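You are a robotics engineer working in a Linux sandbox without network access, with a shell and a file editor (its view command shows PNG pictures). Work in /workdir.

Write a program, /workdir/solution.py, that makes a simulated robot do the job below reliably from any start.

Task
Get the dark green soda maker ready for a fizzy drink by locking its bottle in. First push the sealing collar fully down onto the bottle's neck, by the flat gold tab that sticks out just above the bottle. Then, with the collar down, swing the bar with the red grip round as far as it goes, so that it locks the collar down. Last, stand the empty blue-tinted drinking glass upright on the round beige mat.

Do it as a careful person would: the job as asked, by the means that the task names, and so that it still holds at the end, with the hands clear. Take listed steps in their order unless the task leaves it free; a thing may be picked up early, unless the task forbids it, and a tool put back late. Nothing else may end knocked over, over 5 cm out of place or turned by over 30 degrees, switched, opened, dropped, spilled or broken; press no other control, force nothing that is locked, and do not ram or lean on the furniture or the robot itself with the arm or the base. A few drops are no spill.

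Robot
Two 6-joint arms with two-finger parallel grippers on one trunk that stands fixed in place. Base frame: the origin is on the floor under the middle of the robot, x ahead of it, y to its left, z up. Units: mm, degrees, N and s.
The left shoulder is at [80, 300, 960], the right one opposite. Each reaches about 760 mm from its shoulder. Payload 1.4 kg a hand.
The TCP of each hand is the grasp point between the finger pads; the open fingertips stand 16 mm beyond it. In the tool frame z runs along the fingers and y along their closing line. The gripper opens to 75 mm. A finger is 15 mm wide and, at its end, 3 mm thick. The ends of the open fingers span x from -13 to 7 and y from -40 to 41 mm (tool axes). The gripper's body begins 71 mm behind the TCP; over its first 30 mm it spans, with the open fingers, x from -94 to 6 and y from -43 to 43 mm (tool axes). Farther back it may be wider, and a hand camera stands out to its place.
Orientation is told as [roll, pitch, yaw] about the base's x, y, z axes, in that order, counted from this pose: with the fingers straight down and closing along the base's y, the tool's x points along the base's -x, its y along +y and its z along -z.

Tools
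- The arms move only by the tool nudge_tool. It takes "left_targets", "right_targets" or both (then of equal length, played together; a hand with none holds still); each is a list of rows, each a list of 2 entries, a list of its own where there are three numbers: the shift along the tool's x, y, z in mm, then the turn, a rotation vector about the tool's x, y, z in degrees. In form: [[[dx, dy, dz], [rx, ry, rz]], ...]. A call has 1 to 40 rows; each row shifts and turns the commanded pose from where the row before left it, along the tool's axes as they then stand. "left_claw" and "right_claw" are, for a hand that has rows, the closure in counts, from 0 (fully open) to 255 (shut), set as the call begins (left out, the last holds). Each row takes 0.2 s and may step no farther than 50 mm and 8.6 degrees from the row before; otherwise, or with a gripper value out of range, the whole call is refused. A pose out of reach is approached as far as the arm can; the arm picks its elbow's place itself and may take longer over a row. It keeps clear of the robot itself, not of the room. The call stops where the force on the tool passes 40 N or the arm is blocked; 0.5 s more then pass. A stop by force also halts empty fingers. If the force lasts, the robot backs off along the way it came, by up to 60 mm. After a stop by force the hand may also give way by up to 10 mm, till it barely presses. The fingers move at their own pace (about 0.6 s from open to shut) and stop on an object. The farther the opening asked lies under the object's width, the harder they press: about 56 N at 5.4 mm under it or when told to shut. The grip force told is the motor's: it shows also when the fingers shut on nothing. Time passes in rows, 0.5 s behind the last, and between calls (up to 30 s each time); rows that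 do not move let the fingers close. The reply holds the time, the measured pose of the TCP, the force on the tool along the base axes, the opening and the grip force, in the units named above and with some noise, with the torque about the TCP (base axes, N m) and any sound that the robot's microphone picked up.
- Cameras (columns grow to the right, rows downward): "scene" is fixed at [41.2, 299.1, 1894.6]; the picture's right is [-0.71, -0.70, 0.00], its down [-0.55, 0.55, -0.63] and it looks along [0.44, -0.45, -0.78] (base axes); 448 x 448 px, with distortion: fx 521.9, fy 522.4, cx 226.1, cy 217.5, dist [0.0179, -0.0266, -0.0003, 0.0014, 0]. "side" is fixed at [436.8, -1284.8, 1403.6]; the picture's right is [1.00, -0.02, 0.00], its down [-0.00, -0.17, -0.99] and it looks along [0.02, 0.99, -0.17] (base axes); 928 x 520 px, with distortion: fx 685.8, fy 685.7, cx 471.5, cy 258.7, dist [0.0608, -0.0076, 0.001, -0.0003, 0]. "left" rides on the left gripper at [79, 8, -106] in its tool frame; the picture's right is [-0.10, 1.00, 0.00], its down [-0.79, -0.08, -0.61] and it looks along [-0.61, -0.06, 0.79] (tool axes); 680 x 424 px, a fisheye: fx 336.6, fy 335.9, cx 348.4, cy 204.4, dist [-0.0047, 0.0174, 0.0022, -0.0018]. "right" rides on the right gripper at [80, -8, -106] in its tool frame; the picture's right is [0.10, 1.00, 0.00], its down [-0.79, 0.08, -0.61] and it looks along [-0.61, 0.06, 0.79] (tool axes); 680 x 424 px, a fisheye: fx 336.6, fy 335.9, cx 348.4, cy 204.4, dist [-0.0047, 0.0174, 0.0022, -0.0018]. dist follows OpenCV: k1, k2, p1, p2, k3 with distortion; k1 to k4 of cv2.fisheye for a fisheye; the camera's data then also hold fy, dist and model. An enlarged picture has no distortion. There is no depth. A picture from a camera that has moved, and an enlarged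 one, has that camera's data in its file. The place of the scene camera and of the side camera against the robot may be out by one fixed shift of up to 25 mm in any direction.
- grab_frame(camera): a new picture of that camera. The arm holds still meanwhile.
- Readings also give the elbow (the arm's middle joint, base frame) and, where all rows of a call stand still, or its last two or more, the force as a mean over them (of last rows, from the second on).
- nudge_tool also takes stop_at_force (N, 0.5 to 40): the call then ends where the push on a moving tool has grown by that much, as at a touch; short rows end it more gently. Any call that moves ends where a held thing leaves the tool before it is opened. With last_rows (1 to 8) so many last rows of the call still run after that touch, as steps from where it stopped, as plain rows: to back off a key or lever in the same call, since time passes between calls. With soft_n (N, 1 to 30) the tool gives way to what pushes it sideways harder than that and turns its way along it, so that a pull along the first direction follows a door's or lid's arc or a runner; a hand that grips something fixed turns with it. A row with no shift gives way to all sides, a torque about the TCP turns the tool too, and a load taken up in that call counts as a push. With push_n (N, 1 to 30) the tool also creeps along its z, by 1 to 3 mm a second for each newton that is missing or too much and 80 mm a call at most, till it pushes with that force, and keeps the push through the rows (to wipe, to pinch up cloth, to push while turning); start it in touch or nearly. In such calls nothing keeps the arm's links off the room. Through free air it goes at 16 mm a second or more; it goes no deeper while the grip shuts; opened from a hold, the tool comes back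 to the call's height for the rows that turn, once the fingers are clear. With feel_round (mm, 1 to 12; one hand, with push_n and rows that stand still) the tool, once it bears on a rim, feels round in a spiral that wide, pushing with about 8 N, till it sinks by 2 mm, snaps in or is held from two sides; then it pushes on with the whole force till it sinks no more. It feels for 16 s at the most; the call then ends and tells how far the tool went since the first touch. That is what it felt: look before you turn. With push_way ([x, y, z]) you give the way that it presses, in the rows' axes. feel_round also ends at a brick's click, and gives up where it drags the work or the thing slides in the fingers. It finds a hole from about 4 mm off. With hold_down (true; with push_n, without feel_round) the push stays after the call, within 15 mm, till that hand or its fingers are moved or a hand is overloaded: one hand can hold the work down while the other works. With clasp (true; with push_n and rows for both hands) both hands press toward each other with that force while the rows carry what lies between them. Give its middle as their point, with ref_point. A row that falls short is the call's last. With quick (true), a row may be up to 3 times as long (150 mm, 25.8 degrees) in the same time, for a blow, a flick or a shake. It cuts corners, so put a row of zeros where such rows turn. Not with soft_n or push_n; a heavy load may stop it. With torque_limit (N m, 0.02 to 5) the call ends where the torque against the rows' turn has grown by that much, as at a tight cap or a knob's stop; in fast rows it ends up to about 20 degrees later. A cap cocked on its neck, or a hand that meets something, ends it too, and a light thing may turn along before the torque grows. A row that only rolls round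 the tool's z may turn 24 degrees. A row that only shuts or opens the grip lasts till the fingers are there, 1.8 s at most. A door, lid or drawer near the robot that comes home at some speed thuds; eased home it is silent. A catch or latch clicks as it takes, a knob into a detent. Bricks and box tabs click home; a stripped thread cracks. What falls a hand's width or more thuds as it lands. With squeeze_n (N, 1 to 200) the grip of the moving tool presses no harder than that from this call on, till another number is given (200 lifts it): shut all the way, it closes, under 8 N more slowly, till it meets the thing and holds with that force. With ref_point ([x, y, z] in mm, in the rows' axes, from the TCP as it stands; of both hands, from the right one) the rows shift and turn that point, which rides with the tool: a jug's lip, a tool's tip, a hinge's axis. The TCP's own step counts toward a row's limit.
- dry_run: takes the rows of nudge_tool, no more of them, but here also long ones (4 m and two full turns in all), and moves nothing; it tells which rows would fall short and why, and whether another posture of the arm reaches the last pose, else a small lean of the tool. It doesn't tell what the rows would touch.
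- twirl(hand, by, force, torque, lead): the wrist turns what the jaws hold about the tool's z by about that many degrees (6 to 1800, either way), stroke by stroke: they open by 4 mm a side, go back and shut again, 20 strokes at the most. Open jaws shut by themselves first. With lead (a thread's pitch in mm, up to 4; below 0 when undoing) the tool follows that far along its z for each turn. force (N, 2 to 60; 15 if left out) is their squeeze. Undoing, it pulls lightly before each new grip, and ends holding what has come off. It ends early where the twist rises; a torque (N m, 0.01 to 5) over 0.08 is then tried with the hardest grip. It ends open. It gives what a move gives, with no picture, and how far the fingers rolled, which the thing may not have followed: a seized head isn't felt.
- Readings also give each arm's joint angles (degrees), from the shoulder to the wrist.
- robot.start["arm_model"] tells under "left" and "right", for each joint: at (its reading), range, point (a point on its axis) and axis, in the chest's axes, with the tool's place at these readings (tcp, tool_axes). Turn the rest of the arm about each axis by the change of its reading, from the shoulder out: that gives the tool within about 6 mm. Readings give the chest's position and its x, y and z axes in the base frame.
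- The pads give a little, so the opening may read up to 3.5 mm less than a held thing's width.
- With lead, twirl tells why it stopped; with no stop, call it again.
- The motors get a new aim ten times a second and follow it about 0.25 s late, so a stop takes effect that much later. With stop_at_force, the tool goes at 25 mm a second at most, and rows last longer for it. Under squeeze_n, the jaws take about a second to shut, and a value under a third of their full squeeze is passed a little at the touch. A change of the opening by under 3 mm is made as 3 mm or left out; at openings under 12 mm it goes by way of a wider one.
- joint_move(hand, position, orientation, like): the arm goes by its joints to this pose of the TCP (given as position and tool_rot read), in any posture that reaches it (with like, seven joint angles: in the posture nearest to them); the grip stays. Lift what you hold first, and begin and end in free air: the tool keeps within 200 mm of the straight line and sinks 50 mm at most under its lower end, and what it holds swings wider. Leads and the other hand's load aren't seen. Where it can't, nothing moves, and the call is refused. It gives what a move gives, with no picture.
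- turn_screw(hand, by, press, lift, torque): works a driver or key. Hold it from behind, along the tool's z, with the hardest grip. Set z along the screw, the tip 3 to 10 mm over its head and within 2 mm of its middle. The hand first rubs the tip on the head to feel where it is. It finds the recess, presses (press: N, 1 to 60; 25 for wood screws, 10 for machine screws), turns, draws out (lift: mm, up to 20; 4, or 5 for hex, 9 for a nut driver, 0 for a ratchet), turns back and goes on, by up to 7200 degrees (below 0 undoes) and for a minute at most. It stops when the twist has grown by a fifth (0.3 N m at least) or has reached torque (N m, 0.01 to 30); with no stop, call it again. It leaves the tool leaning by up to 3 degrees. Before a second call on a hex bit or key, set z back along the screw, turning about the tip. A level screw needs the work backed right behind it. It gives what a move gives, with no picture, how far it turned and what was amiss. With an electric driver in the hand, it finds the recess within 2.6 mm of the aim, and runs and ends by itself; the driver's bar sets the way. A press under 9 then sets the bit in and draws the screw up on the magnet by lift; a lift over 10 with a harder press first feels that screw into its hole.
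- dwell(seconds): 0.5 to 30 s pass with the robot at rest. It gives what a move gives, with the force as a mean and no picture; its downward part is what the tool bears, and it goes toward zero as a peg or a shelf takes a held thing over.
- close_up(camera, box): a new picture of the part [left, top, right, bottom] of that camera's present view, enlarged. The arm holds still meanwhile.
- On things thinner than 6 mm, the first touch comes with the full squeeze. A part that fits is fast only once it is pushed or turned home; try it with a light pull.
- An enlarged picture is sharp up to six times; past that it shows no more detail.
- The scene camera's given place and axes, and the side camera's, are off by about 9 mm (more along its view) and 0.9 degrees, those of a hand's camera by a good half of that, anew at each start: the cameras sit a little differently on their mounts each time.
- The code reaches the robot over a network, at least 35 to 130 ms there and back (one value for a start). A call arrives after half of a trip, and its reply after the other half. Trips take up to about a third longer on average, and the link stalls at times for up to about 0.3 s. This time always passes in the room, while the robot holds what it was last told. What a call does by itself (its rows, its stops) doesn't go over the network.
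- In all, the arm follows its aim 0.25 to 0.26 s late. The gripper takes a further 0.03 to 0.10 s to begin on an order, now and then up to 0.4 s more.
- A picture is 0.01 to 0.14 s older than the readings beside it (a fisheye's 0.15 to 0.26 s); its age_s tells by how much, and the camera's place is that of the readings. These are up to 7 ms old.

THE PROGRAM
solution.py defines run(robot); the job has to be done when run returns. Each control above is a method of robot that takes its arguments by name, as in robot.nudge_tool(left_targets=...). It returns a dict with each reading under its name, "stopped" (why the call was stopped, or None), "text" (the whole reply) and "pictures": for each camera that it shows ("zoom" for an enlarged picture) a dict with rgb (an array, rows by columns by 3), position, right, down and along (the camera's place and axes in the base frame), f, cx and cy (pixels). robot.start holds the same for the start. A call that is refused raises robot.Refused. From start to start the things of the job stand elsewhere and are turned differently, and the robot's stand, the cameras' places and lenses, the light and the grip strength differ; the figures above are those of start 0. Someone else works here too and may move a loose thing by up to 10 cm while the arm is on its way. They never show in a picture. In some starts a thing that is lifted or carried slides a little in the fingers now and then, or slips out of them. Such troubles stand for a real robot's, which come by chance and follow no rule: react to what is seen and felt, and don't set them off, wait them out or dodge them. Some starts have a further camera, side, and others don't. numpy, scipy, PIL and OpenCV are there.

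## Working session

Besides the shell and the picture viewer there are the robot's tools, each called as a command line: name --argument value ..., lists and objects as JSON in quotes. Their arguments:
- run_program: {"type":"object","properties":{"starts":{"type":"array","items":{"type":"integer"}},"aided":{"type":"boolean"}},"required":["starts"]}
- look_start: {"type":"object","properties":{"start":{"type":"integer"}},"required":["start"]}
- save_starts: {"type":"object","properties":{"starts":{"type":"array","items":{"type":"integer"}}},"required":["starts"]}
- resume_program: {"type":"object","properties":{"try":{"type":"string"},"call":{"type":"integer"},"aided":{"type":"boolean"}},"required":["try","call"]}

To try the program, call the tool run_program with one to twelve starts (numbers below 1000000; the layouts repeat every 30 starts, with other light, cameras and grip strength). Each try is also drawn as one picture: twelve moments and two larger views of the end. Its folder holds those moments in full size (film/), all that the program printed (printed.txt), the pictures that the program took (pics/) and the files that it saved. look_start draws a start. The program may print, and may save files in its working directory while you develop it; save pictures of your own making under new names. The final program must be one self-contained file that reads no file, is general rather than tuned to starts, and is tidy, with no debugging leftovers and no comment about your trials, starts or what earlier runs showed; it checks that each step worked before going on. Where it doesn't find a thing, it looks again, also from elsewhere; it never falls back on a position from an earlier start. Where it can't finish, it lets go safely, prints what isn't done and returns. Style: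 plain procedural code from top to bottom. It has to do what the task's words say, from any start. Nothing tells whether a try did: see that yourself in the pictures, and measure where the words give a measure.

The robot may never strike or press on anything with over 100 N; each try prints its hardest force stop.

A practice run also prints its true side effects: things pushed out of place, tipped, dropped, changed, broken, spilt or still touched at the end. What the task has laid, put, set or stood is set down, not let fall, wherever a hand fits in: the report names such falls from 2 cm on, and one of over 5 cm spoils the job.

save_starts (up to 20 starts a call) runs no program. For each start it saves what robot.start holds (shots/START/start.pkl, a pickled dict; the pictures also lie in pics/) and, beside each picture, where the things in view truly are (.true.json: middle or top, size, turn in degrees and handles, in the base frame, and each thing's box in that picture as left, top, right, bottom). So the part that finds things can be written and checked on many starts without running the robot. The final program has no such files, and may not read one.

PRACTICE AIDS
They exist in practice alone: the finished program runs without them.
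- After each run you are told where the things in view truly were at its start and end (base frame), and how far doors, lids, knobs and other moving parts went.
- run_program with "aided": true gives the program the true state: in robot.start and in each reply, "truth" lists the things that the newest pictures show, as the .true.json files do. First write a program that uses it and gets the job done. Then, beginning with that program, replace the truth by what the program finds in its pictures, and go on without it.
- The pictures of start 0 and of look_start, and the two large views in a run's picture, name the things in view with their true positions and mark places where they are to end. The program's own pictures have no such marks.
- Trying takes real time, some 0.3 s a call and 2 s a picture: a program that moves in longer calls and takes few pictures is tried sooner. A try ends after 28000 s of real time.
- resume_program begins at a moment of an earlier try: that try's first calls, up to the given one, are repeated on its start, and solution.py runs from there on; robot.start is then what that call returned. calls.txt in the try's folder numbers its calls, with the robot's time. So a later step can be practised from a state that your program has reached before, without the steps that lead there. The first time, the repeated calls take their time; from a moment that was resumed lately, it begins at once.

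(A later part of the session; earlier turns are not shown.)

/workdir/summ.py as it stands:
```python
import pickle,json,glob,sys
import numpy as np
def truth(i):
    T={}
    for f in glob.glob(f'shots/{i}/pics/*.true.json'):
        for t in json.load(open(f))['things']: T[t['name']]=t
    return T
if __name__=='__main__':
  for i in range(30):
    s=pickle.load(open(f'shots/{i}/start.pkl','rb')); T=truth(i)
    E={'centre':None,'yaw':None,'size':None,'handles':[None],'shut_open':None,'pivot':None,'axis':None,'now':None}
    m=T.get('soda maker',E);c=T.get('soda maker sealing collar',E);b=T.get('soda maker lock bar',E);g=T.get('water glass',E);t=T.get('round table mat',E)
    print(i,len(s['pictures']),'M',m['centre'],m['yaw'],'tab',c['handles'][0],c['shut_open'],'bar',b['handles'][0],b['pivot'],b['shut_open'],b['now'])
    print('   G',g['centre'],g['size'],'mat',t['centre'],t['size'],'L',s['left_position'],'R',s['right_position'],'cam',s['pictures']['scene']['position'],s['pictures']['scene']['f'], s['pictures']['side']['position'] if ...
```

View /workdir/pics/scenes1.png

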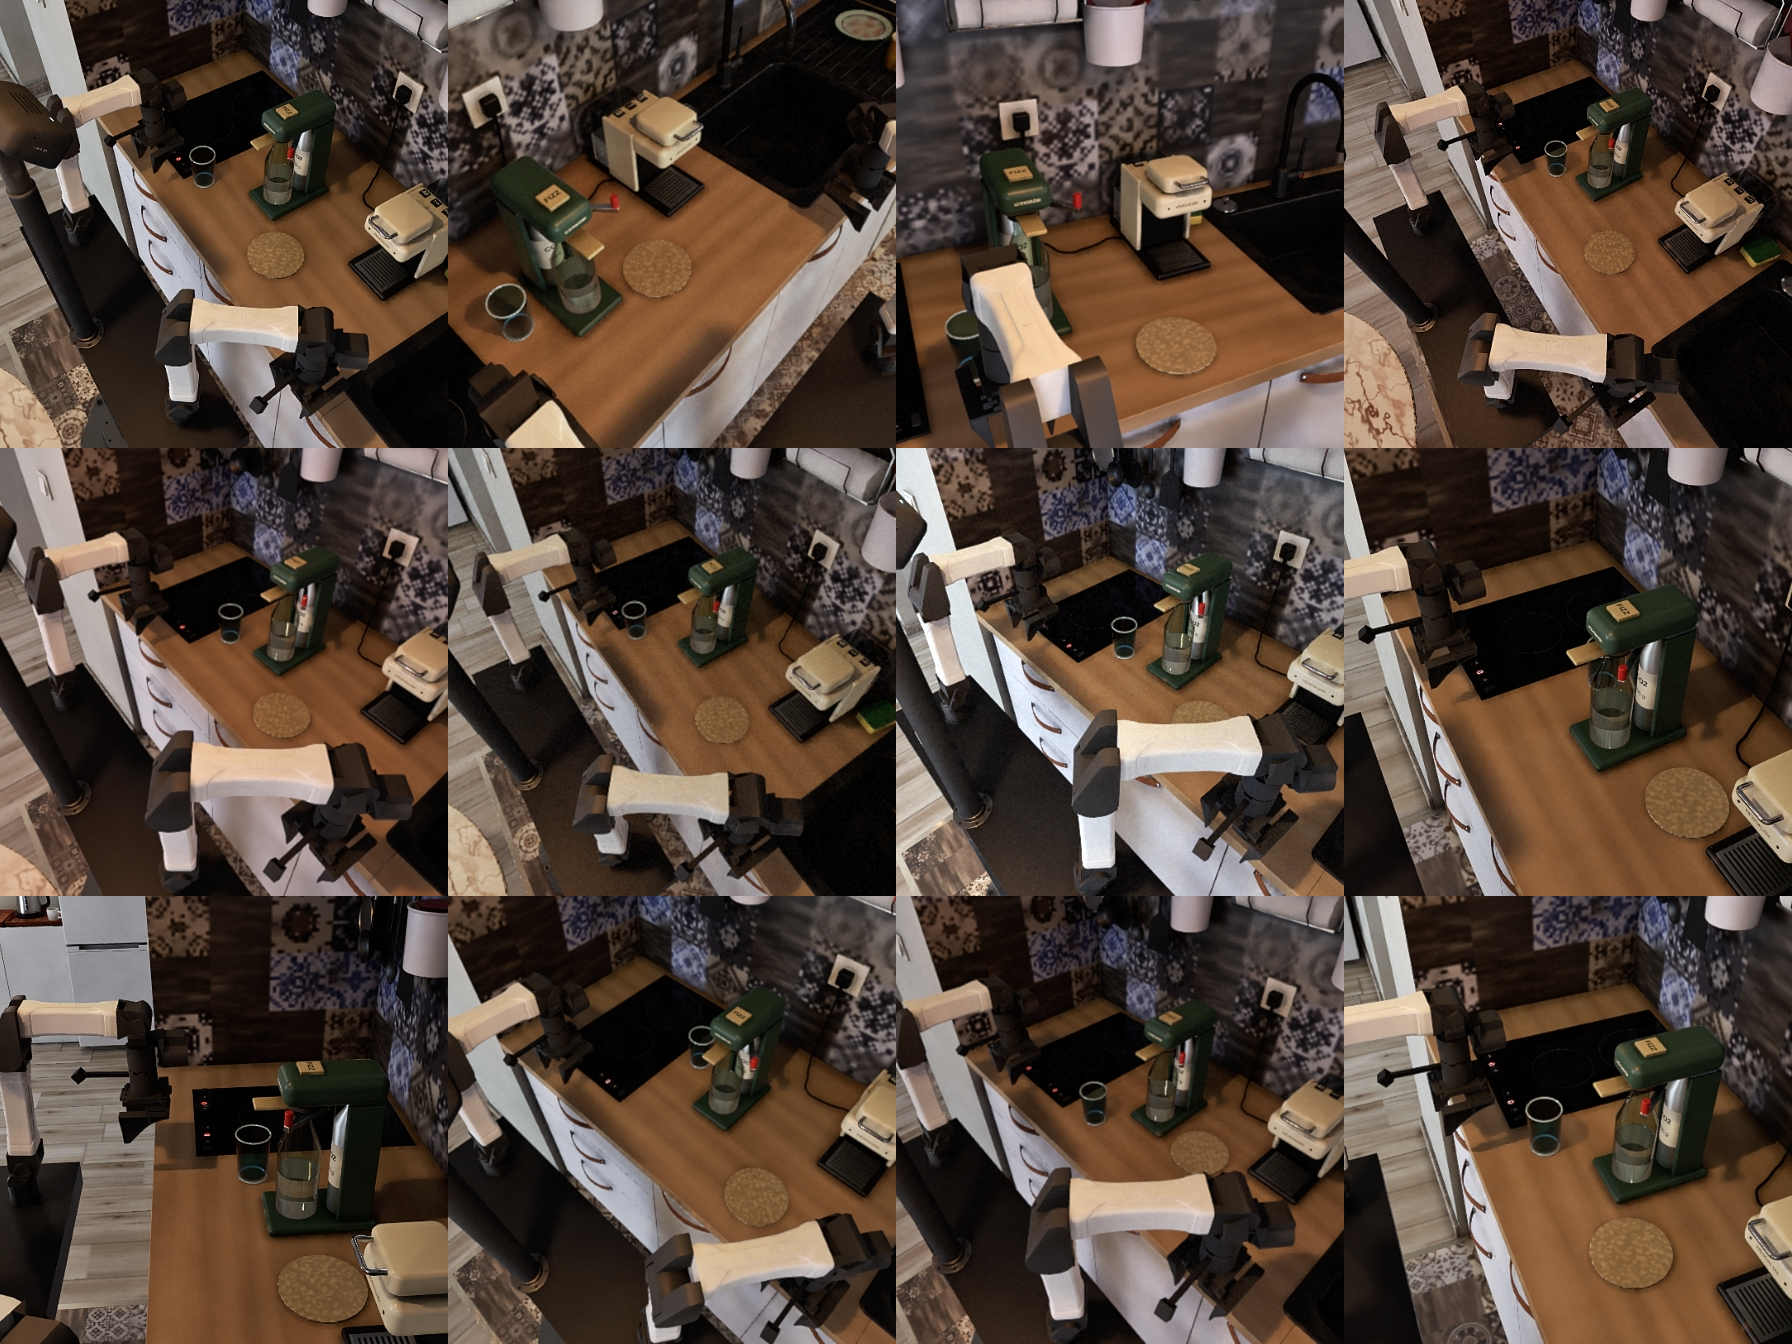

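```bash
cd /workdir; cat > solution.py <<'E'
import numpy as np
def run(robot):
    T={t['name']:t for t in robot.start['truth']} if isinstance(robot.start['truth'],list) else robot.start['truth']
    print(robot.start['truth'])
    c=np.array(T['soda maker sealing collar']['centre'])
    g=np.array(T['water glass']['centre'])
    for cam in ['scene','side']:
        p=robot.start['pictures'][cam]
        for X,s in ((c,130),(g,90)):
            d=X-p['position']; z=d@p['along']; u=p['cx']+p['f']*(d@p['right'])/z; v=p['cy']+p['f']*(d@p['down'])/z
            r=s*p['f']/z
            try:
                o=robot.close_up(camera=cam,box=[int(max(0,u-r)),int(max(0,v-r)),int(u+r),int(v+r)])
                print(o['text'],{k:v for k,v in o['pictures']['zoom'].items() if k!='rgb'},o['pictures']['zoom']['rgb'].shape)
            except robot.Refused as e: print(e)
    o=robot.dry_run(left_targets=[[[0,0,-100],[0,0,0]],[[-900,0,0],[0,0,0]]]); print(o)
    o=robot.nudge_tool(left_targets=[[[0,0,-20],[0,0,0]]]*3); print({k:v for k,v in o.items() if k not in('pictures','truth')},list(o['pictures']))
    o=robot.grab_frame(camera='left'); print({k:v for k,v in o.items() if k not in('pictures','truth')},list(o['pictures']))
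    print([a for a in dir(robot) if not a.startswith('_')])
E
```

```text
(no output)
```

run_program --starts '[14,19]' --aided true

```text
start 14: the program ran to its end; ended at 2 s after 7 calls; force stops 0; side effects: soda maker collar was not taken as far as it goes; soda maker lock was not taken as far as it goes; picture: runs/003_start14/film.png
truly, at the start (base frame, mm): soda maker sealing collar middle [611.0, 200.0, 1187.0], slid to 0.3 (shut 0.0, open 8.0); soda maker lock bar middle [624.0, 141.0, 1194.0], turned to 0.0 degrees (shut 0.0, open 40.0); water glass middle [553.0, 328.0, 988.0], turned 57.0 degrees; round table mat middle [466.0, -25.0, 937.0], turned 56.0 degrees; back ring switch middle [472.0, 435.0, 944.0], turned to -8.0 degrees (shut -8.0, open 8.0); back ring plus button middle [473.0, 467.0, 941.0], slid to -0.0 (shut 0.0, open 2.0); back ring minus button middle [473.0, 527.0, 941.0], slid to -0.0 (shut 0.0, open 2.0); soda bottle middle [630.0, 200.0, 1062.0], turned -90.0 degrees; front ring plus button middle [473.0, 617.0, 941.0], slid to -0.0 (shut 0.0, open 2.0); soda maker middle [673.0, 200.0, 1092.0], turned -90.0 degrees; soda maker gas button middle [640.0, 200.0, 1253.0], slid to -0.0 (shut 0.0, open 2.0); front ring minus button middle [473.0, 677.0, 941.0], slid to -0.0 (shut 0.0, open 2.0); cutlery drawer middle [533.0, 540.0, 756.0], slid to 0.0 (shut 0.0, open 377.0); front ring switch middle [472.0, 709.0, 944.0], turned to -8.0 degrees (shut -8.0, open 8.0)
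truly, at the end (base frame, mm): soda maker sealing collar middle [611.0, 200.0, 1187.0], slid to 0.3 (shut 0.0, open 8.0); soda maker lock bar middle [624.0, 141.0, 1194.0], turned to 0.0 degrees (shut 0.0, open 40.0); water glass middle [553.0, 328.0, 988.0], turned 57.0 degrees; round table mat middle [466.0, -25.0, 937.0], turned 56.0 degrees; back ring switch middle [472.0, 435.0, 944.0], turned to -8.0 degrees (shut -8.0, open 8.0); back ring plus button middle [473.0, 467.0, 941.0], slid to -0.0 (shut 0.0, open 2.0); back ring minus button middle [473.0, 527.0, 941.0], slid to -0.0 (shut 0.0, open 2.0); soda bottle middle [630.0, 200.0, 1062.0], turned -90.0 degrees; front ring plus button middle [473.0, 617.0, 941.0], slid to -0.0 (shut 0.0, open 2.0); soda maker middle [673.0, 200.0, 1092.0], turned -90.0 degrees; soda maker gas button middle [640.0, 200.0, 1253.0], slid to -0.0 (shut 0.0, open 2.0); front ring minus button middle [473.0, 677.0, 941.0], slid to -0.0 (shut 0.0, open 2.0); cutlery drawer middle [533.0, 540.0, 756.0], slid to 0.0 (shut 0.0, open 377.0); front ring switch middle [472.0, 709.0, 944.0], turned to -8.0 degrees (shut -8.0, open 8.0)
truly, parts that move: soda maker sealing collar slides from 0 (shut) to 8 (open) mm: 0.3 at the start, 0.3 to 0.3 on the way, 0.3 at the end; soda maker lock bar turns from 0 (shut) to 40 (open) degrees: 0 at the start, 0 to 0 on the way, 0 at the end; back ring switch turns from -8 (shut) to 8 (open) degrees: -8 at the start, -8 to -8 on the way, -8 at the end; back ring plus button slides from 0 (shut) to 2 (open) mm: -0 at the start, -0 to -0 on the way, -0 at the end; back ring minus button slides from 0 (shut) to 2 (open) mm: -0 at the start, -0 to -0 on the way, -0 at the end; front ring plus button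 slides from 0 (shut) to 2 (open) mm: -0 at the start, -0 to -0 on the way, -0 at the end; soda maker gas button slides from 0 (shut) to 2 (open) mm: -0 at the start, -0 to -0 on the way, -0 at the end; front ring minus button slides from 0 (shut) to 2 (open) mm: -0 at the start, -0 to -0 on the way, -0 at the end
 677.0, 942.0]], 'moves': 'slides', 'axis': [0.0, 0.0, -1.0], 'now': -0.0, 'shut_open': [0.0, 2.0]}, {'name': 'cutlery drawer', 'centre': [533.0, 540.0, 756.0], 'handles': [[348.0, 550.0, 845.0]], 'moves': 'slides', 'axis': [-1.0, 0.0, 0.0], 'now': 0.0, 'shut_open': [0.0, 377.0]}, {'name': 'front ring switch', 'centre': [472.0, 709.0, 944.0], 'handles': [[472.0, 709.0, 947.0]], 'moves': 'turns', 'axis': [0.0, 1.0, 0.0], 'pivot': [473.0, 709.0, 940.0], 'now': -8.0, 'shut_open': [-8.0, 8.0]}], 'pictures': {}}
{'stopped': None, 'text': "time_s: 1.4\nleft_position: [305.6, 302.6, 1033.4]\nleft_tool_rot: [0.3, -0.2, 0.0]\nleft_contact_force: [-1.1, 0.9, -1.0]\nleft_torque: [-0.01, -0.01, 0.03]\nleft_grip_width: 75.1\nleft_grip_force: 0.0\nleft_joint angles: [-0.3, 4.7, 0.0, 87.4, 87.6, 90.3, -0.3]\nleft_elbow: [102.1, 300.1, 1223.1]\nleft hand out of reach, approached as far as the arm can: row 1 (row 1: joint 4 at its end (1 is at the shoulder); short by 17.0 mm and 0.0 degrees)\nright_position: [237.2, -462.7, 1034.5]\nright_tool_rot: [-0.6, -0.1, -0.1]\nright_contact_force: [1.2, 1.1, 0.5]\nright_torque: [-0.01, -0.02, -0.04]\nright_grip_width: 75.1\nright_grip_force: 0.0\nright_joint angles: [-36.1, 1.3, 0.0, 90.8, 87.5, 90.4, -36.0]\nright_elbow: [80.8, -314.9, 1224.1]\nleft joints allow a turn about the tool's z of: [120.0, -120.0]\nchest position: [0.0, -0.1, 960.1]\nchest axes: [[1.0, 0.0, 0.0], [0.0, 1.0, 0.0], [0.0, 0.0, 1.0]]", 'time_s': 1.4, 'left_position':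 [305.6, 302.6, 1033.4], 'left_tool_rot': [0.3, -0.2, 0.0], 'left_contact_force': [-1.1, 0.9, -1.0], 'left_torque': [-0.01, -0.01, 0.03], 'left_grip_width': 75.1, 'left_grip_force': 0.0, 'left_joint angles': [-0.3, 4.7, 0.0, 87.4, 87.6, 90.3, -0.3], 'left_elbow': [102.1, 300.1, 1223.1], 'left hand out of reach, approached as far as the arm can': 'row 1 (row 1: joint 4 at its end (1 is at the shoulder); short by 17.0 mm and 0.0 degrees)', 'right_position': [237.2, -462.7, 1034.5], 'right_tool_rot': [-0.6, -0.1, -0.1], 'right_contact_force': [1.2, 1.1, 0.5], 'right_torque': [-0.01, -0.02, -0.04], 'right_grip_width': 75.1, 'right_grip_force': 0.0, 'right_joint angles': [-36.1, 1.3, 0.0, 90.8, 87.5, 90.4, -36.0], 'right_elbow': [80.8, -314.9, 1224.1], "left joints allow a turn about the tool's z of": [120.0, -120.0], 'chest position': [0.0, -0.1, 960.1], 'chest axes': [[1.0, 0.0, 0.0], [0.0, 1.0, 0.0], [0.0, 0.0, 1.0]]} []
{'stopped': None, 'text': 'taken', 'taken': ''} ['left']
['Refused', 'start']

start 19: the program ran to its end; ended at 1 s after 7 calls; force stops 0; side effects: soda maker collar was not taken as far as it goes; soda maker lock was not taken as far as it goes; picture: runs/003_start19/film.png
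truly, at the start (base frame, mm): soda maker sealing collar middle [561.0, 50.0, 1187.0], slid to 0.3 (shut 0.0, open 8.0); soda maker lock bar middle [574.0, -9.0, 1194.0], turned to 0.0 degrees (shut 0.0, open 40.0); water glass middle [650.0, 201.0, 988.0], turned 138.0 degrees; round table mat middle [634.0, -137.0, 937.0], turned -92.0 degrees; back ring switch middle [422.0, 285.0, 944.0], turned to -8.0 degrees (shut -8.0, open 8.0); back ring plus button middle [423.0, 317.0, 941.0], slid to -0.0 (shut 0.0, open 2.0); back ring minus button middle [423.0, 377.0, 941.0], slid to -0.0 (shut 0.0, open 2.0); front ring plus button middle [423.0, 467.0, 941.0], slid to -0.0 (shut 0.0, open 2.0); front ring minus button middle [423.0, 527.0, 941.0], slid to -0.0 (shut 0.0, open 2.0); front ring switch middle [422.0, 559.0, 944.0], turned to -8.0 degrees (shut -8.0, open 8.0); cutlery drawer middle [483.0, 390.0, 756.0], slid to 0.0 (shut 0.0, open 377.0); soda bottle middle [580.0, 50.0, 1062.0], turned -90.0 degrees; soda maker middle [623.0, 50.0, 1092.0], turned -90.0 degrees; soda maker gas button middle [590.0, 50.0, 1253.0], slid to -0.0 (shut 0.0, open 2.0)
truly, at the end (base frame, mm): soda maker sealing collar middle [561.0, 50.0, 1187.0], slid to 0.3 (shut 0.0, open 8.0); soda maker lock bar middle [574.0, -9.0, 1194.0], turned to 0.0 degrees (shut 0.0, open 40.0); water glass middle [650.0, 201.0, 988.0], turned 138.0 degrees; round table mat middle [634.0, -137.0, 937.0], turned -92.0 degrees; back ring switch middle [422.0, 285.0, 944.0], turned to -8.0 degrees (shut -8.0, open 8.0); back ring plus button middle [423.0, 317.0, 941.0], slid to -0.0 (shut 0.0, open 2.0); back ring minus button middle [423.0, 377.0, 941.0], slid to -0.0 (shut 0.0, open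 2.0); front ring plus button middle [423.0, 467.0, 941.0], slid to -0.0 (shut 0.0, open 2.0); front ring minus button middle [423.0, 527.0, 941.0], slid to -0.0 (shut 0.0, open 2.0); front ring switch middle [422.0, 559.0, 944.0], turned to -8.0 degrees (shut -8.0, open 8.0); cutlery drawer middle [483.0, 390.0, 756.0], slid to 0.0 (shut 0.0, open 377.0); soda bottle middle [580.0, 50.0, 1062.0], turned -90.0 degrees; soda maker middle [623.0, 50.0, 1092.0], turned -90.0 degrees; soda maker gas button middle [590.0, 50.0, 1253.0], slid to -0.0 (shut 0.0, open 2.0)
truly, parts that move: soda maker sealing collar slides from 0 (shut) to 8 (open) mm: 0.3 at the start, 0.3 to 0.3 on the way, 0.3 at the end; soda maker lock bar turns from 0 (shut) to 40 (open) degrees: 0 at the start, 0 to 0 on the way, 0 at the end; back ring switch turns from -8 (shut) to 8 (open) degrees: -8 at the start, -8 to -8 on the way, -8 at the end; back ring plus button slides from 0 (shut) to 2 (open) mm: -0 at the start, -0 to -0 on the way, -0 at the end; back ring minus button slides from 0 (shut) to 2 (open) mm: -0 at the start, -0 to -0 on the way, -0 at the end; front ring plus button slides from 0 (shut) to 2 (open) mm: -0 at the start, -0 to -0 on the way, -0 at the end; front ring minus button slides from 0 (shut) to 2 (open) mm: -0 at the start, -0 to -0 on the way, -0 at the end; front ring switch turns from -8 (shut) to 8 (open) degrees: -8 at the start, -8 to -8 on the way, -8 at the end
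, 'shut_open': [0.0, 377.0]}, {'name': 'soda bottle', 'centre': [580.0, 50.0, 1062.0], 'size': [80.0, 80.0, 218.0], 'yaw': -90.0, 'tilt': 0, 'foot_top_z': [953.0, 1171.0]}, {'name': 'soda maker', 'centre': [623.0, 50.0, 1092.0], 'size': [124.0, 205.0, 315.0], 'yaw': -90.0, 'tilt': 0, 'foot_top_z': [935.0, 1250.0]}, {'name': 'soda maker gas button', 'centre': [590.0, 50.0, 1253.0], 'handles': [[590.0, 50.0, 1257.0]], 'moves': 'slides', 'axis': [0.0, 0.0, -1.0], 'now': -0.0, 'shut_open': [0.0, 2.0]}], 'pictures': {}}
{'stopped': None, 'text': "time_s: 1.1\nleft_position: [305.6, 302.3, 1033.1]\nleft_tool_rot: [0.3, -0.1, 0.0]\nleft_contact_force: [0.0, -0.7, 0.1]\nleft_torque: [-0.03, -0.02, -0.01]\nleft_grip_width: 75.1\nleft_grip_force: 0.0\nleft_joint angles: [-0.3, 4.8, 0.0, 87.5, 87.7, 90.3, -0.3]\nleft_elbow: [101.9, 300.0, 1223.1]\nleft hand out of reach, approached as far as the arm can: row 1 (row 1: joint 4 at its end (1 is at the shoulder); short by 20.0 mm and 0.0 degrees)\nright_position: [237.2, -461.9, 1034.5]\nright_tool_rot: [-0.4, 0.0, -0.1]\nright_contact_force: [1.5, -0.2, 0.6]\nright_torque: [0.0, 0.01, 0.03]\nright_grip_width: 75.1\nright_grip_force: 0.1\nright_joint angles: [-36.0, 1.3, 0.0, 90.8, 87.6, 90.3, -35.9]\nright_elbow: [81.0, -315.1, 1224.0]\nleft joints allow a turn about the tool's z of: [120.0, -120.0]\nchest position: [0.2, -0.3, 960.0]\nchest axes: [[1.0, 0.0, 0.0], [0.0, 1.0, 0.0], [0.0, 0.0, 1.0]]", 'time_s': 1.1, 'left_position': [305.6, 302.3, 1033.1], 'left_tool_rot': [0.3, -0.1, 0.0], 'left_contact_force': [0.0, -0.7, 0.1], 'left_torque': [-0.03, -0.02, -0.01], 'left_grip_width': 75.1, 'left_grip_force': 0.0, 'left_joint angles': [-0.3, 4.8, 0.0, 87.5, 87.7, 90.3, -0.3], 'left_elbow': [101.9, 300.0, 1223.1], 'left hand out of reach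, approached as far as the arm can': 'row 1 (row 1: joint 4 at its end (1 is at the shoulder); short by 20.0 mm and 0.0 degrees)', 'right_position': [237.2, -461.9, 1034.5], 'right_tool_rot': [-0.4, 0.0, -0.1], 'right_contact_force': [1.5, -0.2, 0.6], 'right_torque': [0.0, 0.01, 0.03], 'right_grip_width': 75.1, 'right_grip_force': 0.1, 'right_joint angles': [-36.0, 1.3, 0.0, 90.8, 87.6, 90.3, -35.9], 'right_elbow': [81.0, -315.1, 1224.0], "left joints allow a turn about the tool's z of": [120.0, -120.0], 'chest position': [0.2, -0.3, 960.0], 'chest axes': [[1.0, 0.0, 0.0], [0.0, 1.0, 0.0], [0.0, 0.0, 1.0]]} []
{'stopped': None, 'text': 'taken', 'taken': ''} ['left']
['Refused', 'start']
```

```bash
cd /workdir; ls -R runs/003_start14; cut -c1-700 runs/003_start14/printed.txt; cat runs/003_start14/calls.txt; cat > mont.py <<'E'
import sys
from PIL import Image
def mont(files,out,cols=2,w=None):
    ims=[Image.open(f).convert('RGB') for f in files]
    if w: ims=[i.resize((w,int(i.height*w/i.width)),Image.LANCZOS) for i in ims]
    W=max(i.width for i in ims);H=max(i.height for i in ims)
    rows=(len(ims)+cols-1)//cols
    M=Image.new('RGB',(W*cols,H*rows))
    for k,i in enumerate(ims): M.paste(i,(W*(k%cols),H*(k//cols)))
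    M.save(out)
if __name__=='__main__':
    mont(sys.argv[4:],sys.argv[1],int(sys.argv[2]),int(sys.argv[3]) or None)
E
python3 mont.py pics/m.png 3 640 runs/003_start14/pics/*zoom*.png runs/003_start19/pics/*zoom*.png
```

```text
runs/003_start14:
calls.txt
film
film.png
pics
printed.txt
solution.py

runs/003_start14/film:
00_0s.png
01_0s.png
02_0s.png
03_0s.png
04_0s.png
05_0s.png
06_2s.png
07_2s.png
08_2s.png
09_2s.png
10_2s.png
11_2s.png

runs/003_start14/pics:
000_left.json
000_left.png
000_right.json
000_right.png
000_scene.json
000_scene.png
000_side.json
000_side.png
001_zoom.json
001_zoom.png
002_zoom.json
002_zoom.png
003_zoom.json
003_zoom.png
004_zoom.json
004_zoom.png
007_left.json
007_left.png
[{'name': 'soda maker sealing collar', 'centre': [611.0, 200.0, 1187.0], 'handles': [[560.0, 200.0, 1189.0]], 'moves': 'slides', 'axis': [0.0, 0.0, -1.0], 'now': 0.3, 'shut_open': [0.0, 8.0]}, {'name': 'soda maker lock bar', 'centre': [624.0, 141.0, 1194.0], 'handles': [[591.0, 114.0, 1210.0]], 'moves': 'turns', 'axis': [0.0, 0.0, -1.0], 'pivot': [668.0, 178.0, 1191.0], 'now': 0.0, 'shut_open': [0.0, 40.0]}, {'name': 'water glass', 'centre': [553.0, 328.0, 988.0], 'size': [74.0, 70.0, 105.0], 'yaw': 57.0, 'tilt': 0, 'foot_top_z': [935.0, 1040.0]}, {'name': 'round table mat', 'centre': [466.0, -25.0, 937.0], 'size': [150.0, 150.0, 5.0], 'yaw': 56.0, 'tilt': 0, 'foot_top_z': [935.0, 940.0]}, {
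2.97 times; it has an f, cx and cy of its own {'position': array([-227.6,  395.6, 1668.2]), 'right': array([-0.424 , -0.9057,  0.    ]), 'down': array([-0.4525,  0.2118, -0.8663]), 'along': array([ 0.7845, -0.3673, -0.4996]), 'f': 1670.8, 'cx': 531.2, 'cy': 232.9, 'age_s': 0.101} (448, 448, 3)
4.31 times; it has an f, cx and cy of its own {'position': array([-227.6,  395.6, 1668.2]), 'right': array([-0.424 , -0.9057,  0.    ]), 'down': array([-0.4525,  0.2118, -0.8663]), 'along': array([ 0.7845, -0.3673, -0.4996]), 'f': 2427.2, 'cx': 896.6, 'cy': -324.7, 'age_s': 0.097} (448, 448, 3)
3.53 times; it has an f, cx and cy of its own {'position': array([ 594.8, -871.2, 1538.2]), 'right': array([0.979 , 0.2039, 0.    ]), 'down': array([ 0.0724, -0.3476, -0.9348]), 'along': array([-0.1906,  0.9152, -0.3551]), 'f': 2200.6, 'cx': 0.1, 'cy': 348.0, 'age_s': 0.075} (518, 928, 3)
5.97 times; it has an f, cx and cy of its own {'position': array([ 594.8, -871.2, 1538.2]), 'right': array([0.979 , 0.2039, 0.    ]), 'down': array([ 0.0724, -0.3476, -0.9348]), 'along': array([-0.1906,  0.9152, -0.3551]), 'f': 3719.0, 'cx': -113.8, 'cy': -7.8, 'age_s': 0.082} (518, 928, 3)
{'stopped': None, 'text': 'left hand would fall short: row 1, 2 (row 1: joint 4 at its end (1 is at the shoulder); short by 100.0 mm and 0.0 degrees; no clear posture reaches the last pose from here)', 'left hand would fall short': 'row 1, 2 (row 1: joint 4 at its end (1 is at the shoulder); short by 100.0 mm and 0.0 degrees; no clear posture reaches the last pose from here)', 'truth': [{'name': 'soda maker sealing collar', 'centre': [611.0, 200.0, 1187.0], 'handles': [[560.0, 200.0, 1189.0]], 'moves': 'slides', 'axis': [0.0, 0.0, -1.0], 'now': 0.3, 'shut_open': [0.0, 8.0]}, {'name': 'soda maker lock bar', 'centre': [624.0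, 141.0, 1194.0], 'handles': [[591.0, 114.0, 1210.0]], 'moves': 'turns
{'stopped': None, 'text': "time_s: 1.4\nleft_position: [305.6, 302.6, 1033.4]\nleft_tool_rot: [0.3, -0.2, 0.0]\nleft_contact_force: [-1.1, 0.9, -1.0]\nleft_torque: [-0.01, -0.01, 0.03]\nleft_grip_width: 75.1\nleft_grip_force: 0.0\nleft_joint angles: [-0.3, 4.7, 0.0, 87.4, 87.6, 90.3, -0.3]\nleft_elbow: [102.1, 300.1, 1223.1]\nleft hand out of reach, approached as far as the arm can: row 1 (row 1: joint 4 at its end (1 is at the shoulder); short by 17.0 mm and 0.0 degrees)\nright_position: [237.2, -462.7, 1034.5]\nright_tool_rot: [-0.6, -0.1, -0.1]\nright_contact_force: [1.2, 1.1, 0.5]\nright_torque: [-0.01, -0.02, -0.04]\nright_grip_width: 75.1\nright_grip_force: 0.0\nright_joint angles: [-3
{'stopped': None, 'text': 'taken', 'taken': ''} ['left']
['Refused', 'start']
1 0.1 s close_up
2 0.2 s close_up
3 0.3 s close_up
4 0.5 s close_up
5 0.6 s dry_run
6 1.4 s nudge_tool
7 1.6 s grab_frame
```

View /workdir/pics/m.png

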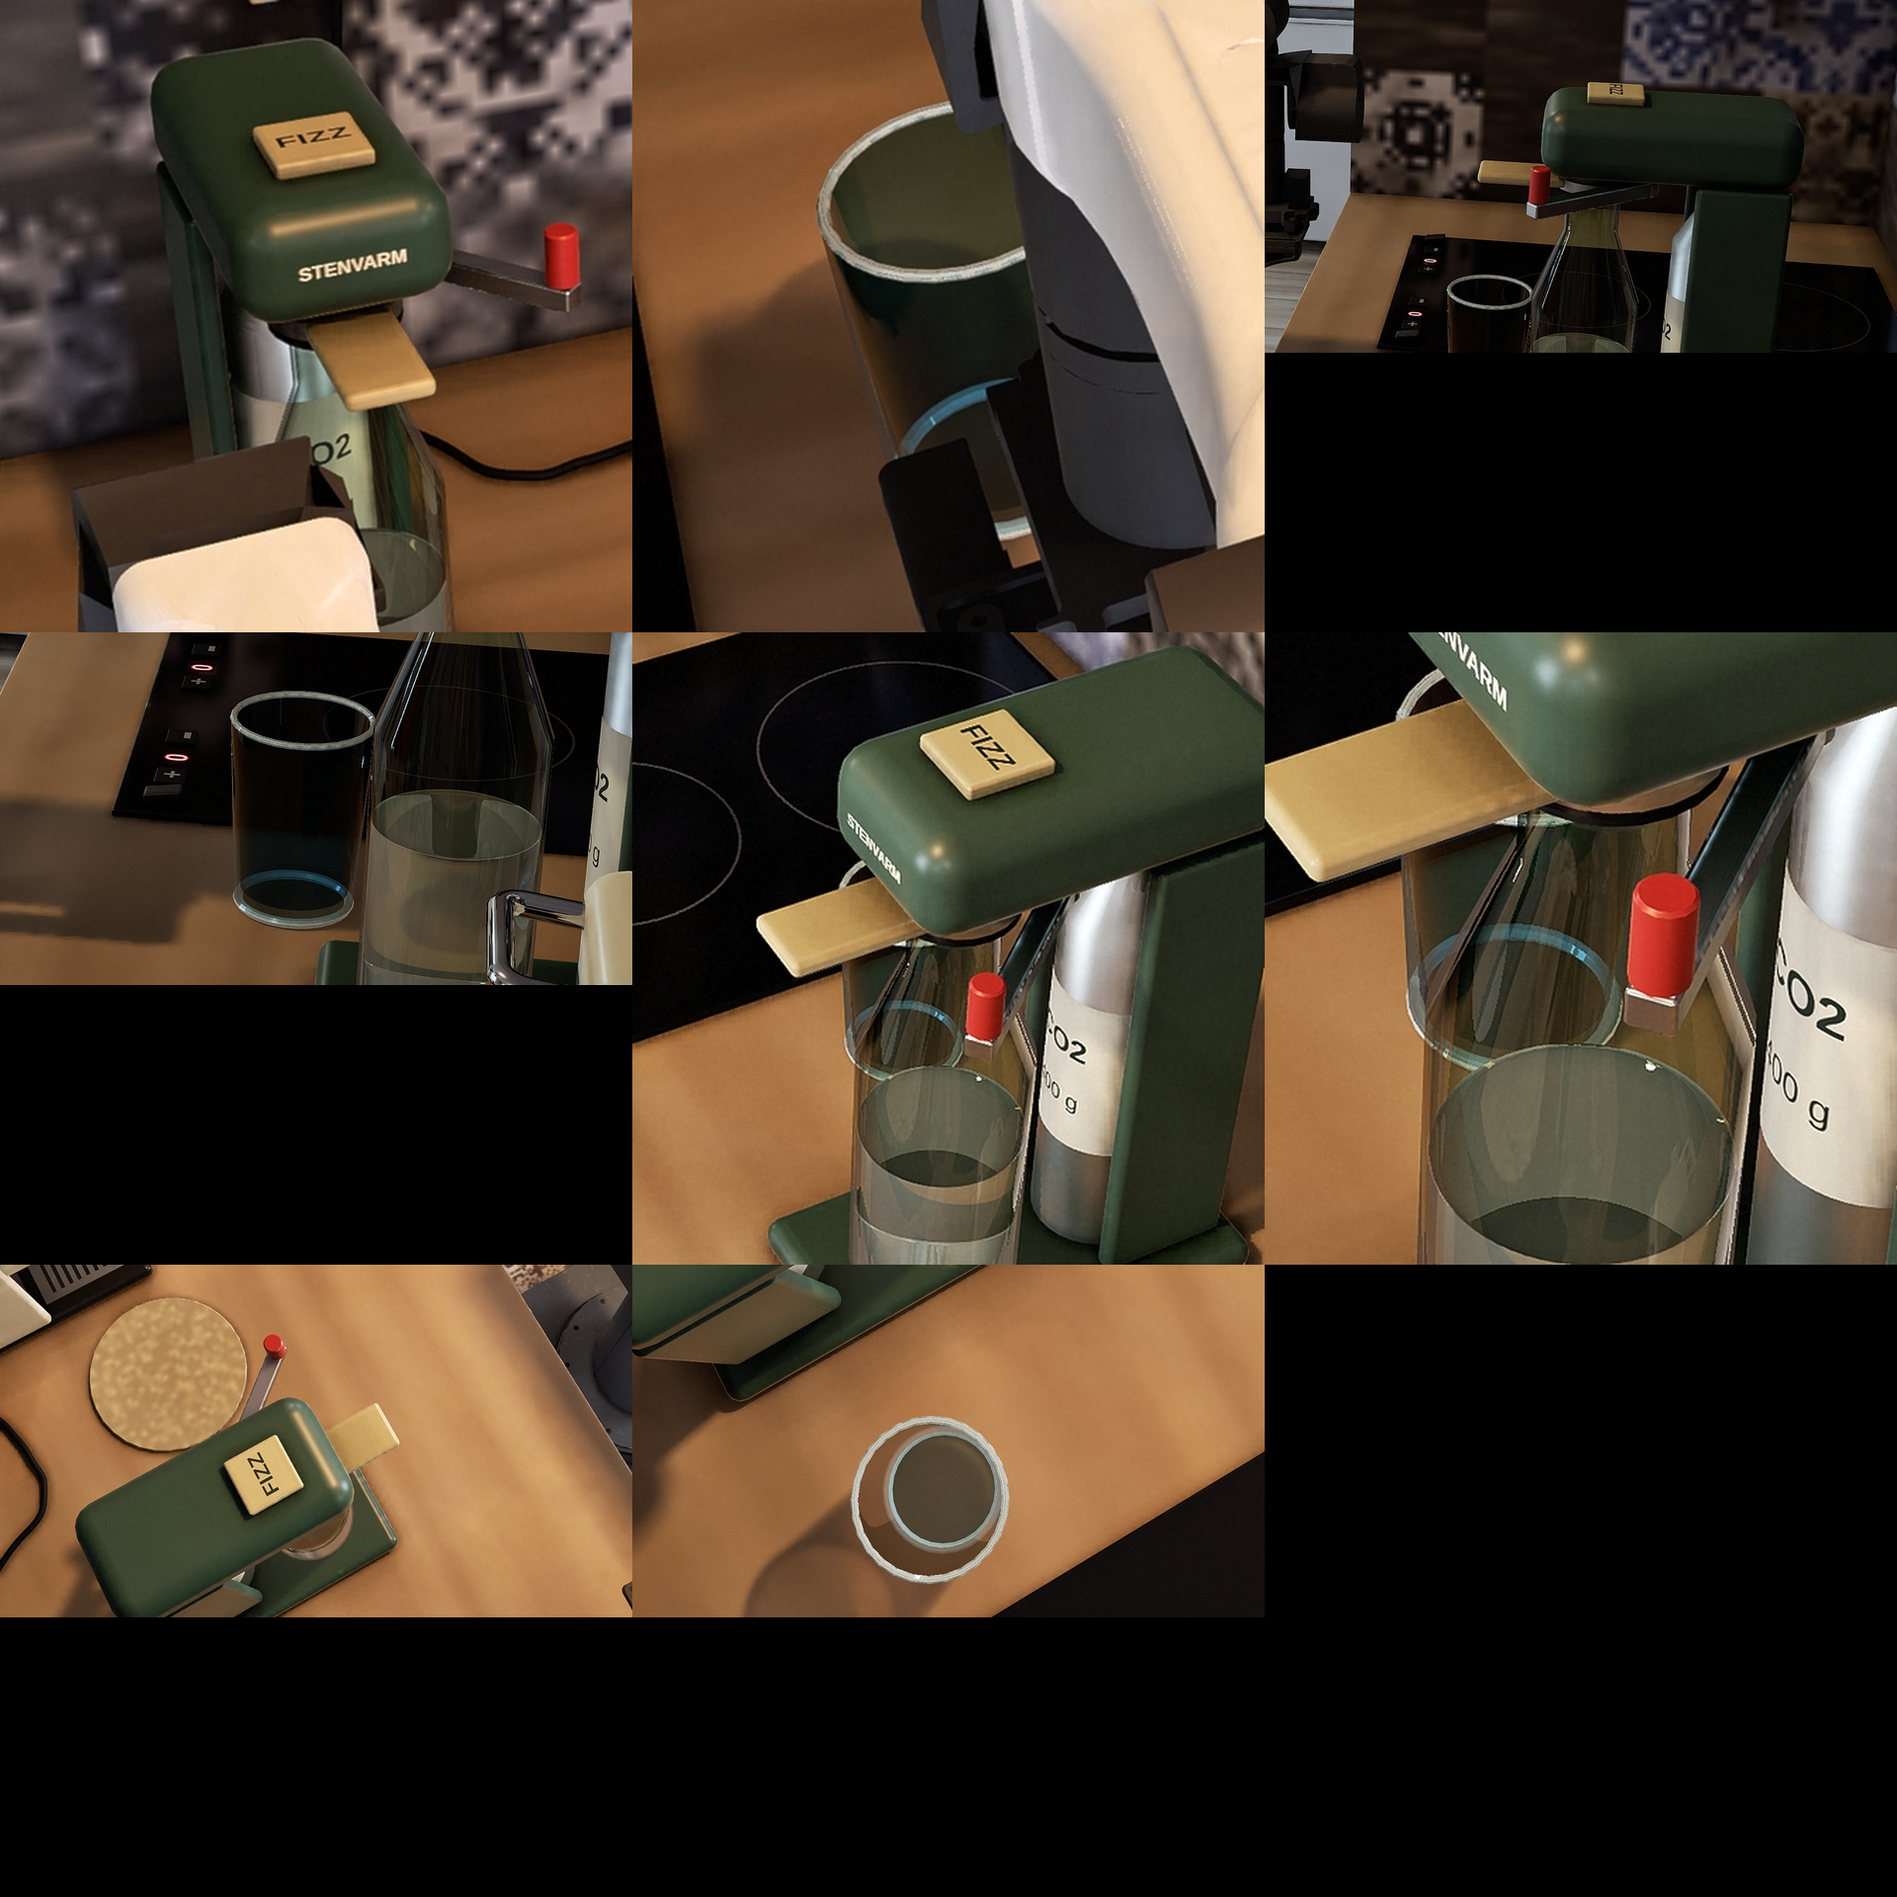

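```bash
mkdir -p /workdir/dev && cd /workdir; cat > dev/kin.py <<'E'
import numpy as np
from scipy.spatial.transform import Rotation

UP = np.array([0.0, 0.0, 1.0])
SIDE = {"left": 1.0, "right": -1.0}
UPPER_ARM, FOREARM, FOREARM_BEND, WRIST_LINK = 264.0, 252.2, 13.76, 74.0
WRIST_TO_TCP = np.array([44.0, 0.0, 166.3])
JOINT_LOW = np.array([-140.0, -88.0, 14.0, -88.0, -88.0, -118.0])
JOINT_HIGH = np.array([140.0, 118.0, 175.0, 88.0, 88.0, 118.0])
FINGERS_DOWN = np.diag([-1.0, 1.0, -1.0])

def unit(v):
    v = np.asarray(v, float)
    return v / np.linalg.norm(v, axis=-1, keepdims=True)

def turn(axis, degrees):
    return Rotation.from_rotvec(np.asarray(axis, float) * np.radians(degrees)).as_matrix()

def heading(degrees):
    return np.array([np.cos(np.radians(degrees)), np.sin(np.radians(degrees)), 0.0])

def tool_axes(yaw, dip, roll=0.0):
    return turn(UP, yaw) @ turn([0, 1, 0], dip - 90) @ FINGERS_DOWN @ turn(UP, roll)

def arm_base(hand):
    return np.array([60.0, 300.0 * SIDE[hand], 960.0])

def forward(hand, q):
    out, across = heading(q[0]), heading(q[0] + 90)
    along = lambda a: out * np.sin(np.radians(a)) + UP * np.cos(np.radians(a))
    shoulder = arm_base(hand) + 20 * out
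    elbow = shoulder + UPPER_ARM * along(q[1])
    wrist = elbow + FOREARM * along(q[1] + q[2] - FOREARM_BEND)
    knuckle = wrist + WRIST_LINK * along(q[1] + q[2] + q[3])
    R = tool_axes(q[0], q[1] + q[2] + q[3] - 90) @ turn([1, 0, 0], -q[4]) @ turn(UP, q[5])
    return knuckle + R @ WRIST_TO_TCP, R, np.array([shoulder, elbow, wrist, knuckle])

def inverse(hand, p, R):
    knuckle = p - R @ WRIST_TO_TCP - arm_base(hand)
    q0 = np.degrees(np.arctan2(knuckle[1], knuckle[0]))
    out, across = heading(q0), heading(q0 + 90)
    z = R[:, 2]
    q4 = np.degrees(np.arcsin(np.clip(z @ across, -1, 1)))
    lean = np.degrees(np.arctan2(z @ out, z[2])) % 360
    r = knuckle @ out - 20 - WRIST_LINK * np.sin(np.radians(lean))
    h = knuckle[2] - WRIST_LINK * np.cos(np.radians(lean))
    c = (r * r + h * h - UPPER_ARM ** 2 - FOREARM ** 2) / (2 * UPPER_ARM * FOREARM)
    if abs(c) > 1:
        return None
    bend = np.arccos(c)
    q1 = np.degrees(np.arctan2(r, h) - np.arctan2(FOREARM * np.sin(bend), UPPER_ARM + FOREARM * c))
    q2 = np.degrees(bend) + FOREARM_BEND
    M = (tool_axes(q0, lean - 90) @ turn([1, 0, 0], -q4)).T @ R
    return np.array([q0, q1, q2, lean - q1 - q2, q4, np.degrees(np.arctan2(M[1, 0], M[0, 0]))])

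def margin(q):
    return -99 if q is None else min((q - JOINT_LOW).min(), (JOINT_HIGH - q).min())

def pose_of(reply, hand):
    R = Rotation.from_euler("xyz", reply[hand + "_tool_rot"], degrees=True).as_matrix() @ FINGERS_DOWN
    return np.array(reply[hand + "_position"], float), R

def rpy(R):
    return Rotation.from_matrix(R @ FINGERS_DOWN).as_euler("xyz", degrees=True)
E
cat > dev/t1.py <<'E'
import pickle,sys
sys.path.insert(0,'.')
from kin import *
from summ import truth
np.set_printoptions(precision=1,suppress=True,linewidth=150)
for i in (0,5):
    s=pickle.load(open(f'shots/{i}/start.pkl','rb'))
    for h in SIDE:
        p,R=pose_of(s,h); q=inverse(h,p,R); print(q,s[h+'_joint angles'],forward(h,q)[0]-p,np.abs(forward(h,q)[1]-R).max())
def maxdip(h,p):
    d=p-arm_base(h); yaw=np.degrees(np.arctan2(d[1],d[0]))
    ok=[dip for dip in range(-20,91,1) if margin(inverse(h,p,tool_axes(yaw,dip)))>3]
    return (int(np.hypot(*d[:2])),int(yaw),max(ok) if ok else None)
for i in range(30):
    T=truth(i)
    tab=np.array(T['soda maker sealing collar']['handles'][0]);bar=np.array(T['soda maker lock bar']['handles'][0]);g=np.array(T['water glass']['centre']);m=np.array(T['round table mat']['centre'])
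    g[2]=1020;m[2]=1025
    print(i,'tab',maxdip('left',tab+[-10,0,10]),maxdip('right',tab+[-10,0,10]),'bar',maxdip('left',bar),maxdip('right',bar),'G',maxdip('left',g),maxdip('right',g),'mat',maxdip('left',m),maxdip('right',m),(g-tab)[:2],(m-tab)[:2])
E
PYTHONPATH=dev python3 dev/t1.py
```

```text
[-0.4  4.9 87.5 88.2 -0.2  0.3] [0.4, 4.9, 0.0, 87.5, 88.2, 89.8, -0.3] [-0.  0.  0.] 4.753142324176451e-16
[-36.2   1.2  90.7  85.5  -0.6 -36.1] [-36.2, 1.2, 0.0, 90.7, 85.5, 90.6, -36.1] [ 0.  0. -0.] 3.3306690738754696e-16
[-11.1   7.5 118.6  53.6   0.3 -10.9] [11.1, 7.5, 0.0, 118.7, 53.5, 90.2, 10.9] [-0. -0.  0.] 9.558326352632207e-16
[ 10.9   7.5 118.7  53.3  -0.3  10.9] [10.9, 7.6, 0.0, 118.7, 53.3, 90.3, 10.9] [0. 0. 0.] 3.3306690738754696e-16
0 tab (529, -22, 30) (632, 39, 13) bar (603, -28, 17) (616, 30, 14) G (502, -8, 65) (722, 46, 17) mat (619, -43, 41) (478, 20, 68) [ -3. 124.] [ -53. -229.]
1 tab (529, -22, 30) (632, 39, 13) bar (603, -28, 17) (616, 30, 14) G (501, -7, 65) (729, 47, 15) mat (724, -30, 16) (667, 20, 30) [ -3. 134.] [ 125. -166.]
2 tab (500, -11, 35) (700, 45, -3) bar (562, -19, 23) (673, 37, 2) G (444, 1, 74) (758, 54, 3) mat (552, -36, 54) (521, 31, 60) [-56. 115.] [ -55. -228.]
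3 tab (574, -31, 23) (574, 31, 23) bar (656, -36, 6) (572, 21, 22) G (682, -12, 27) (804, 34, None) mat (697, -49, 23) (458, 8, 71) [166. 151.] [ -47. -230.]
4 tab (506, -29, 34) (562, 38, 25) bar (586, -34, 20) (548, 28, 26) G (568, -11, 52) (741, 41, 10) mat (694, -36, 24) (588, 18, 47) [108. 139.] [ 108. -163.]
5 tab (542, 5, 28) (845, 50, None) bar (582, -3, 20) (809, 44, None) G (520, 20, 61) (922, 58, None) mat (499, -18, 65) (650, 43, 34) [-63. 133.] [ -75. -206.]
6 tab (506, -29, 34) (562, 38, 25) bar (586, -34, 20) (548, 28, 26) G (592, -8, 47) (774, 40, -8) mat (718, -37, 17) (595, 16, 46) [135. 158.] [ 122. -185.]
7 tab (702, -39, -4) (560, 15, 26) bar (790, -42, None) (584, 6, 20) G (708, -23, 21) (727, 26, 15) mat (819, -50, None) (519, -3, 61) [102. 173.] [ -32. -185.]
8 tab (506, -29, 34) (562, 38, 25) bar (586, -34, 20) (548, 28, 26) G (485, -11, 68) (689, 46, 26) mat (600, -52, 45) (382, 18, 80) [ 25. 150.] [ -87. -228.]
9 tab (529, -22, 30) (632, 39, 13) bar (603, -28, 17) (616, 30, 14) G (463, -13, 71) (666, 47, 31) mat (647, -34, 35) (585, 23, 48) [-49.  91.] [  36. -164.]
10 tab (529, -22, 30) (632, 39, 13) bar (603, -28, 17) (616, 30, 14) G (488, -9, 67) (709, 47, 21) mat (606, -44, 43) (467, 22, 70) [-18. 120.] [ -67. -225.]
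11 tab (464, -18, 40) (629, 45, 14) bar (535, -26, 27) (603, 37, 17) G (551, 0, 55) (818, 47, None) mat (554, -36, 54) (524, 31, 60) [101. 155.] [  -2. -177.]
12 tab (506, -29, 34) (562, 38, 25) bar (586, -34, 20) (548, 28, 26) G (391, -10, 80) (655, 54, 34) mat (573, -45, 50) (447, 25, 73) [-65. 180.] [ -46. -157.]
13 tab (506, -29, 34) (562, 38, 25) bar (586, -34, 20) (548, 28, 26) G (586, -12, 48) (744, 39, 9) mat (624, -41, 40) (501, 21, 64) [123. 126.] [  16. -165.]
14 tab (500, -11, 35) (700, 45, -3) bar (562, -19, 23) (673, 37, 2) G (493, 3, 66) (798, 51, None) mat (520, -38, 61) (490, 34, 66) [ -7. 128.] [ -94. -225.]
15 tab (529, -22, 30) (632, 39, 13) bar (603, -28, 17) (616, 30, 14) G (485, -8, 68) (714, 47, 19) mat (625, -44, 39) (475, 19, 69) [-20. 129.] [ -53. -238.]
16 tab (574, -31, 23) (574, 31, 23) bar (656, -36, 6) (572, 21, 22) G (526, -14, 60) (689, 42, 26) mat (626, -47, 39) (443, 17, 73) [  9. 165.] [ -78. -163.]
17 tab (506, -29, 34) (562, 38, 25) bar (586, -34, 20) (548, 28, 26) G (386, -10, 81) (650, 54, 35) mat (640, -49, 36) (427, 14, 75) [-70. 178.] [ -37. -240.]
18 tab (562, -38, 25) (506, 29, 34) bar (649, -42, 8) (508, 18, 31) G (506, -22, 64) (623, 41, 40) mat (676, -51, 28) (430, 9, 75) [ 20. 160.] [ -26. -177.]
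19 tab (506, -29, 34) (562, 38, 25) bar (586, -34, 20) (548, 28, 26) G (598, -9, 46) (774, 40, -7) mat (721, -37, 17) (596, 15, 45) [140. 151.] [ 124. -187.]
20 tab (529, -22, 30) (632, 39, 13) bar (603, -28, 17) (616, 30, 14) G (506, -7, 64) (734, 46, 13) mat (700, -33, 22) (620, 19, 41) [  2. 136.] [  83. -189.]
21 tab (562, -38, 25) (506, 29, 34) bar (649, -42, 8) (508, 18, 31) G (637, -17, 38) (732, 33, 14) mat (686, -57, 26) (372, 3, 81) [158. 159.] [ -78. -227.]
22 tab (562, -38, 25) (506, 29, 34) bar (649, -42, 8) (508, 18, 31) G (444, -31, 74) (531, 44, 59) mat (720, -45, 17) (513, 9, 62) [-69. 121.] [  56. -163.]
23 tab (529, -22, 30) (632, 39, 13) bar (603, -28, 17) (616, 30, 14) G (442, -7, 74) (698, 51, 23) mat (611, -36, 42) (543, 25, 56) [-61. 143.] [ -10. -165.]
24 tab (560, 15, 26) (924, 54, None) bar (584, 6, 20) (882, 48, None) G (611, 30, 43) (1052, 59, None) mat (538, -7, 57) (753, 44, 5) [-23. 161.] [ -16. -219.]
25 tab (702, -39, -4) (560, 15, 26) bar (790, -42, None) (584, 6, 20) G (756, -21, 4) (778, 24, None) mat (834, -51, None) (518, -6, 61) [156. 177.] [ -35. -207.]
26 tab (529, -22, 30) (632, 39, 13) bar (603, -28, 17) (616, 30, 14) G (538, -2, 58) (788, 47, None) mat (615, -41, 42) (501, 22, 64) [ 38. 177.] [ -38. -206.]
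27 tab (574, -31, 23) (574, 31, 23) bar (656, -36, 6) (572, 21, 22) G (618, -13, 41) (755, 37, 5) mat (773, -36, -7) (635, 12, 37) [102. 156.] [ 120. -162.]
28 tab (506, -29, 34) (562, 38, 25) bar (586, -34, 20) (548, 28, 26) G (616, -9, 42) (784, 39, None) mat (658, -39, 32) (538, 19, 57) [158. 146.] [  57. -170.]
29 tab (562, -38, 25) (506, 29, 34) bar (649, -42, 8) (508, 18, 31) G (547, -22, 56) (640, 37, 37) mat (647, -53, 35) (397, 11, 79) [ 56. 142.] [ -61. -168.]
```

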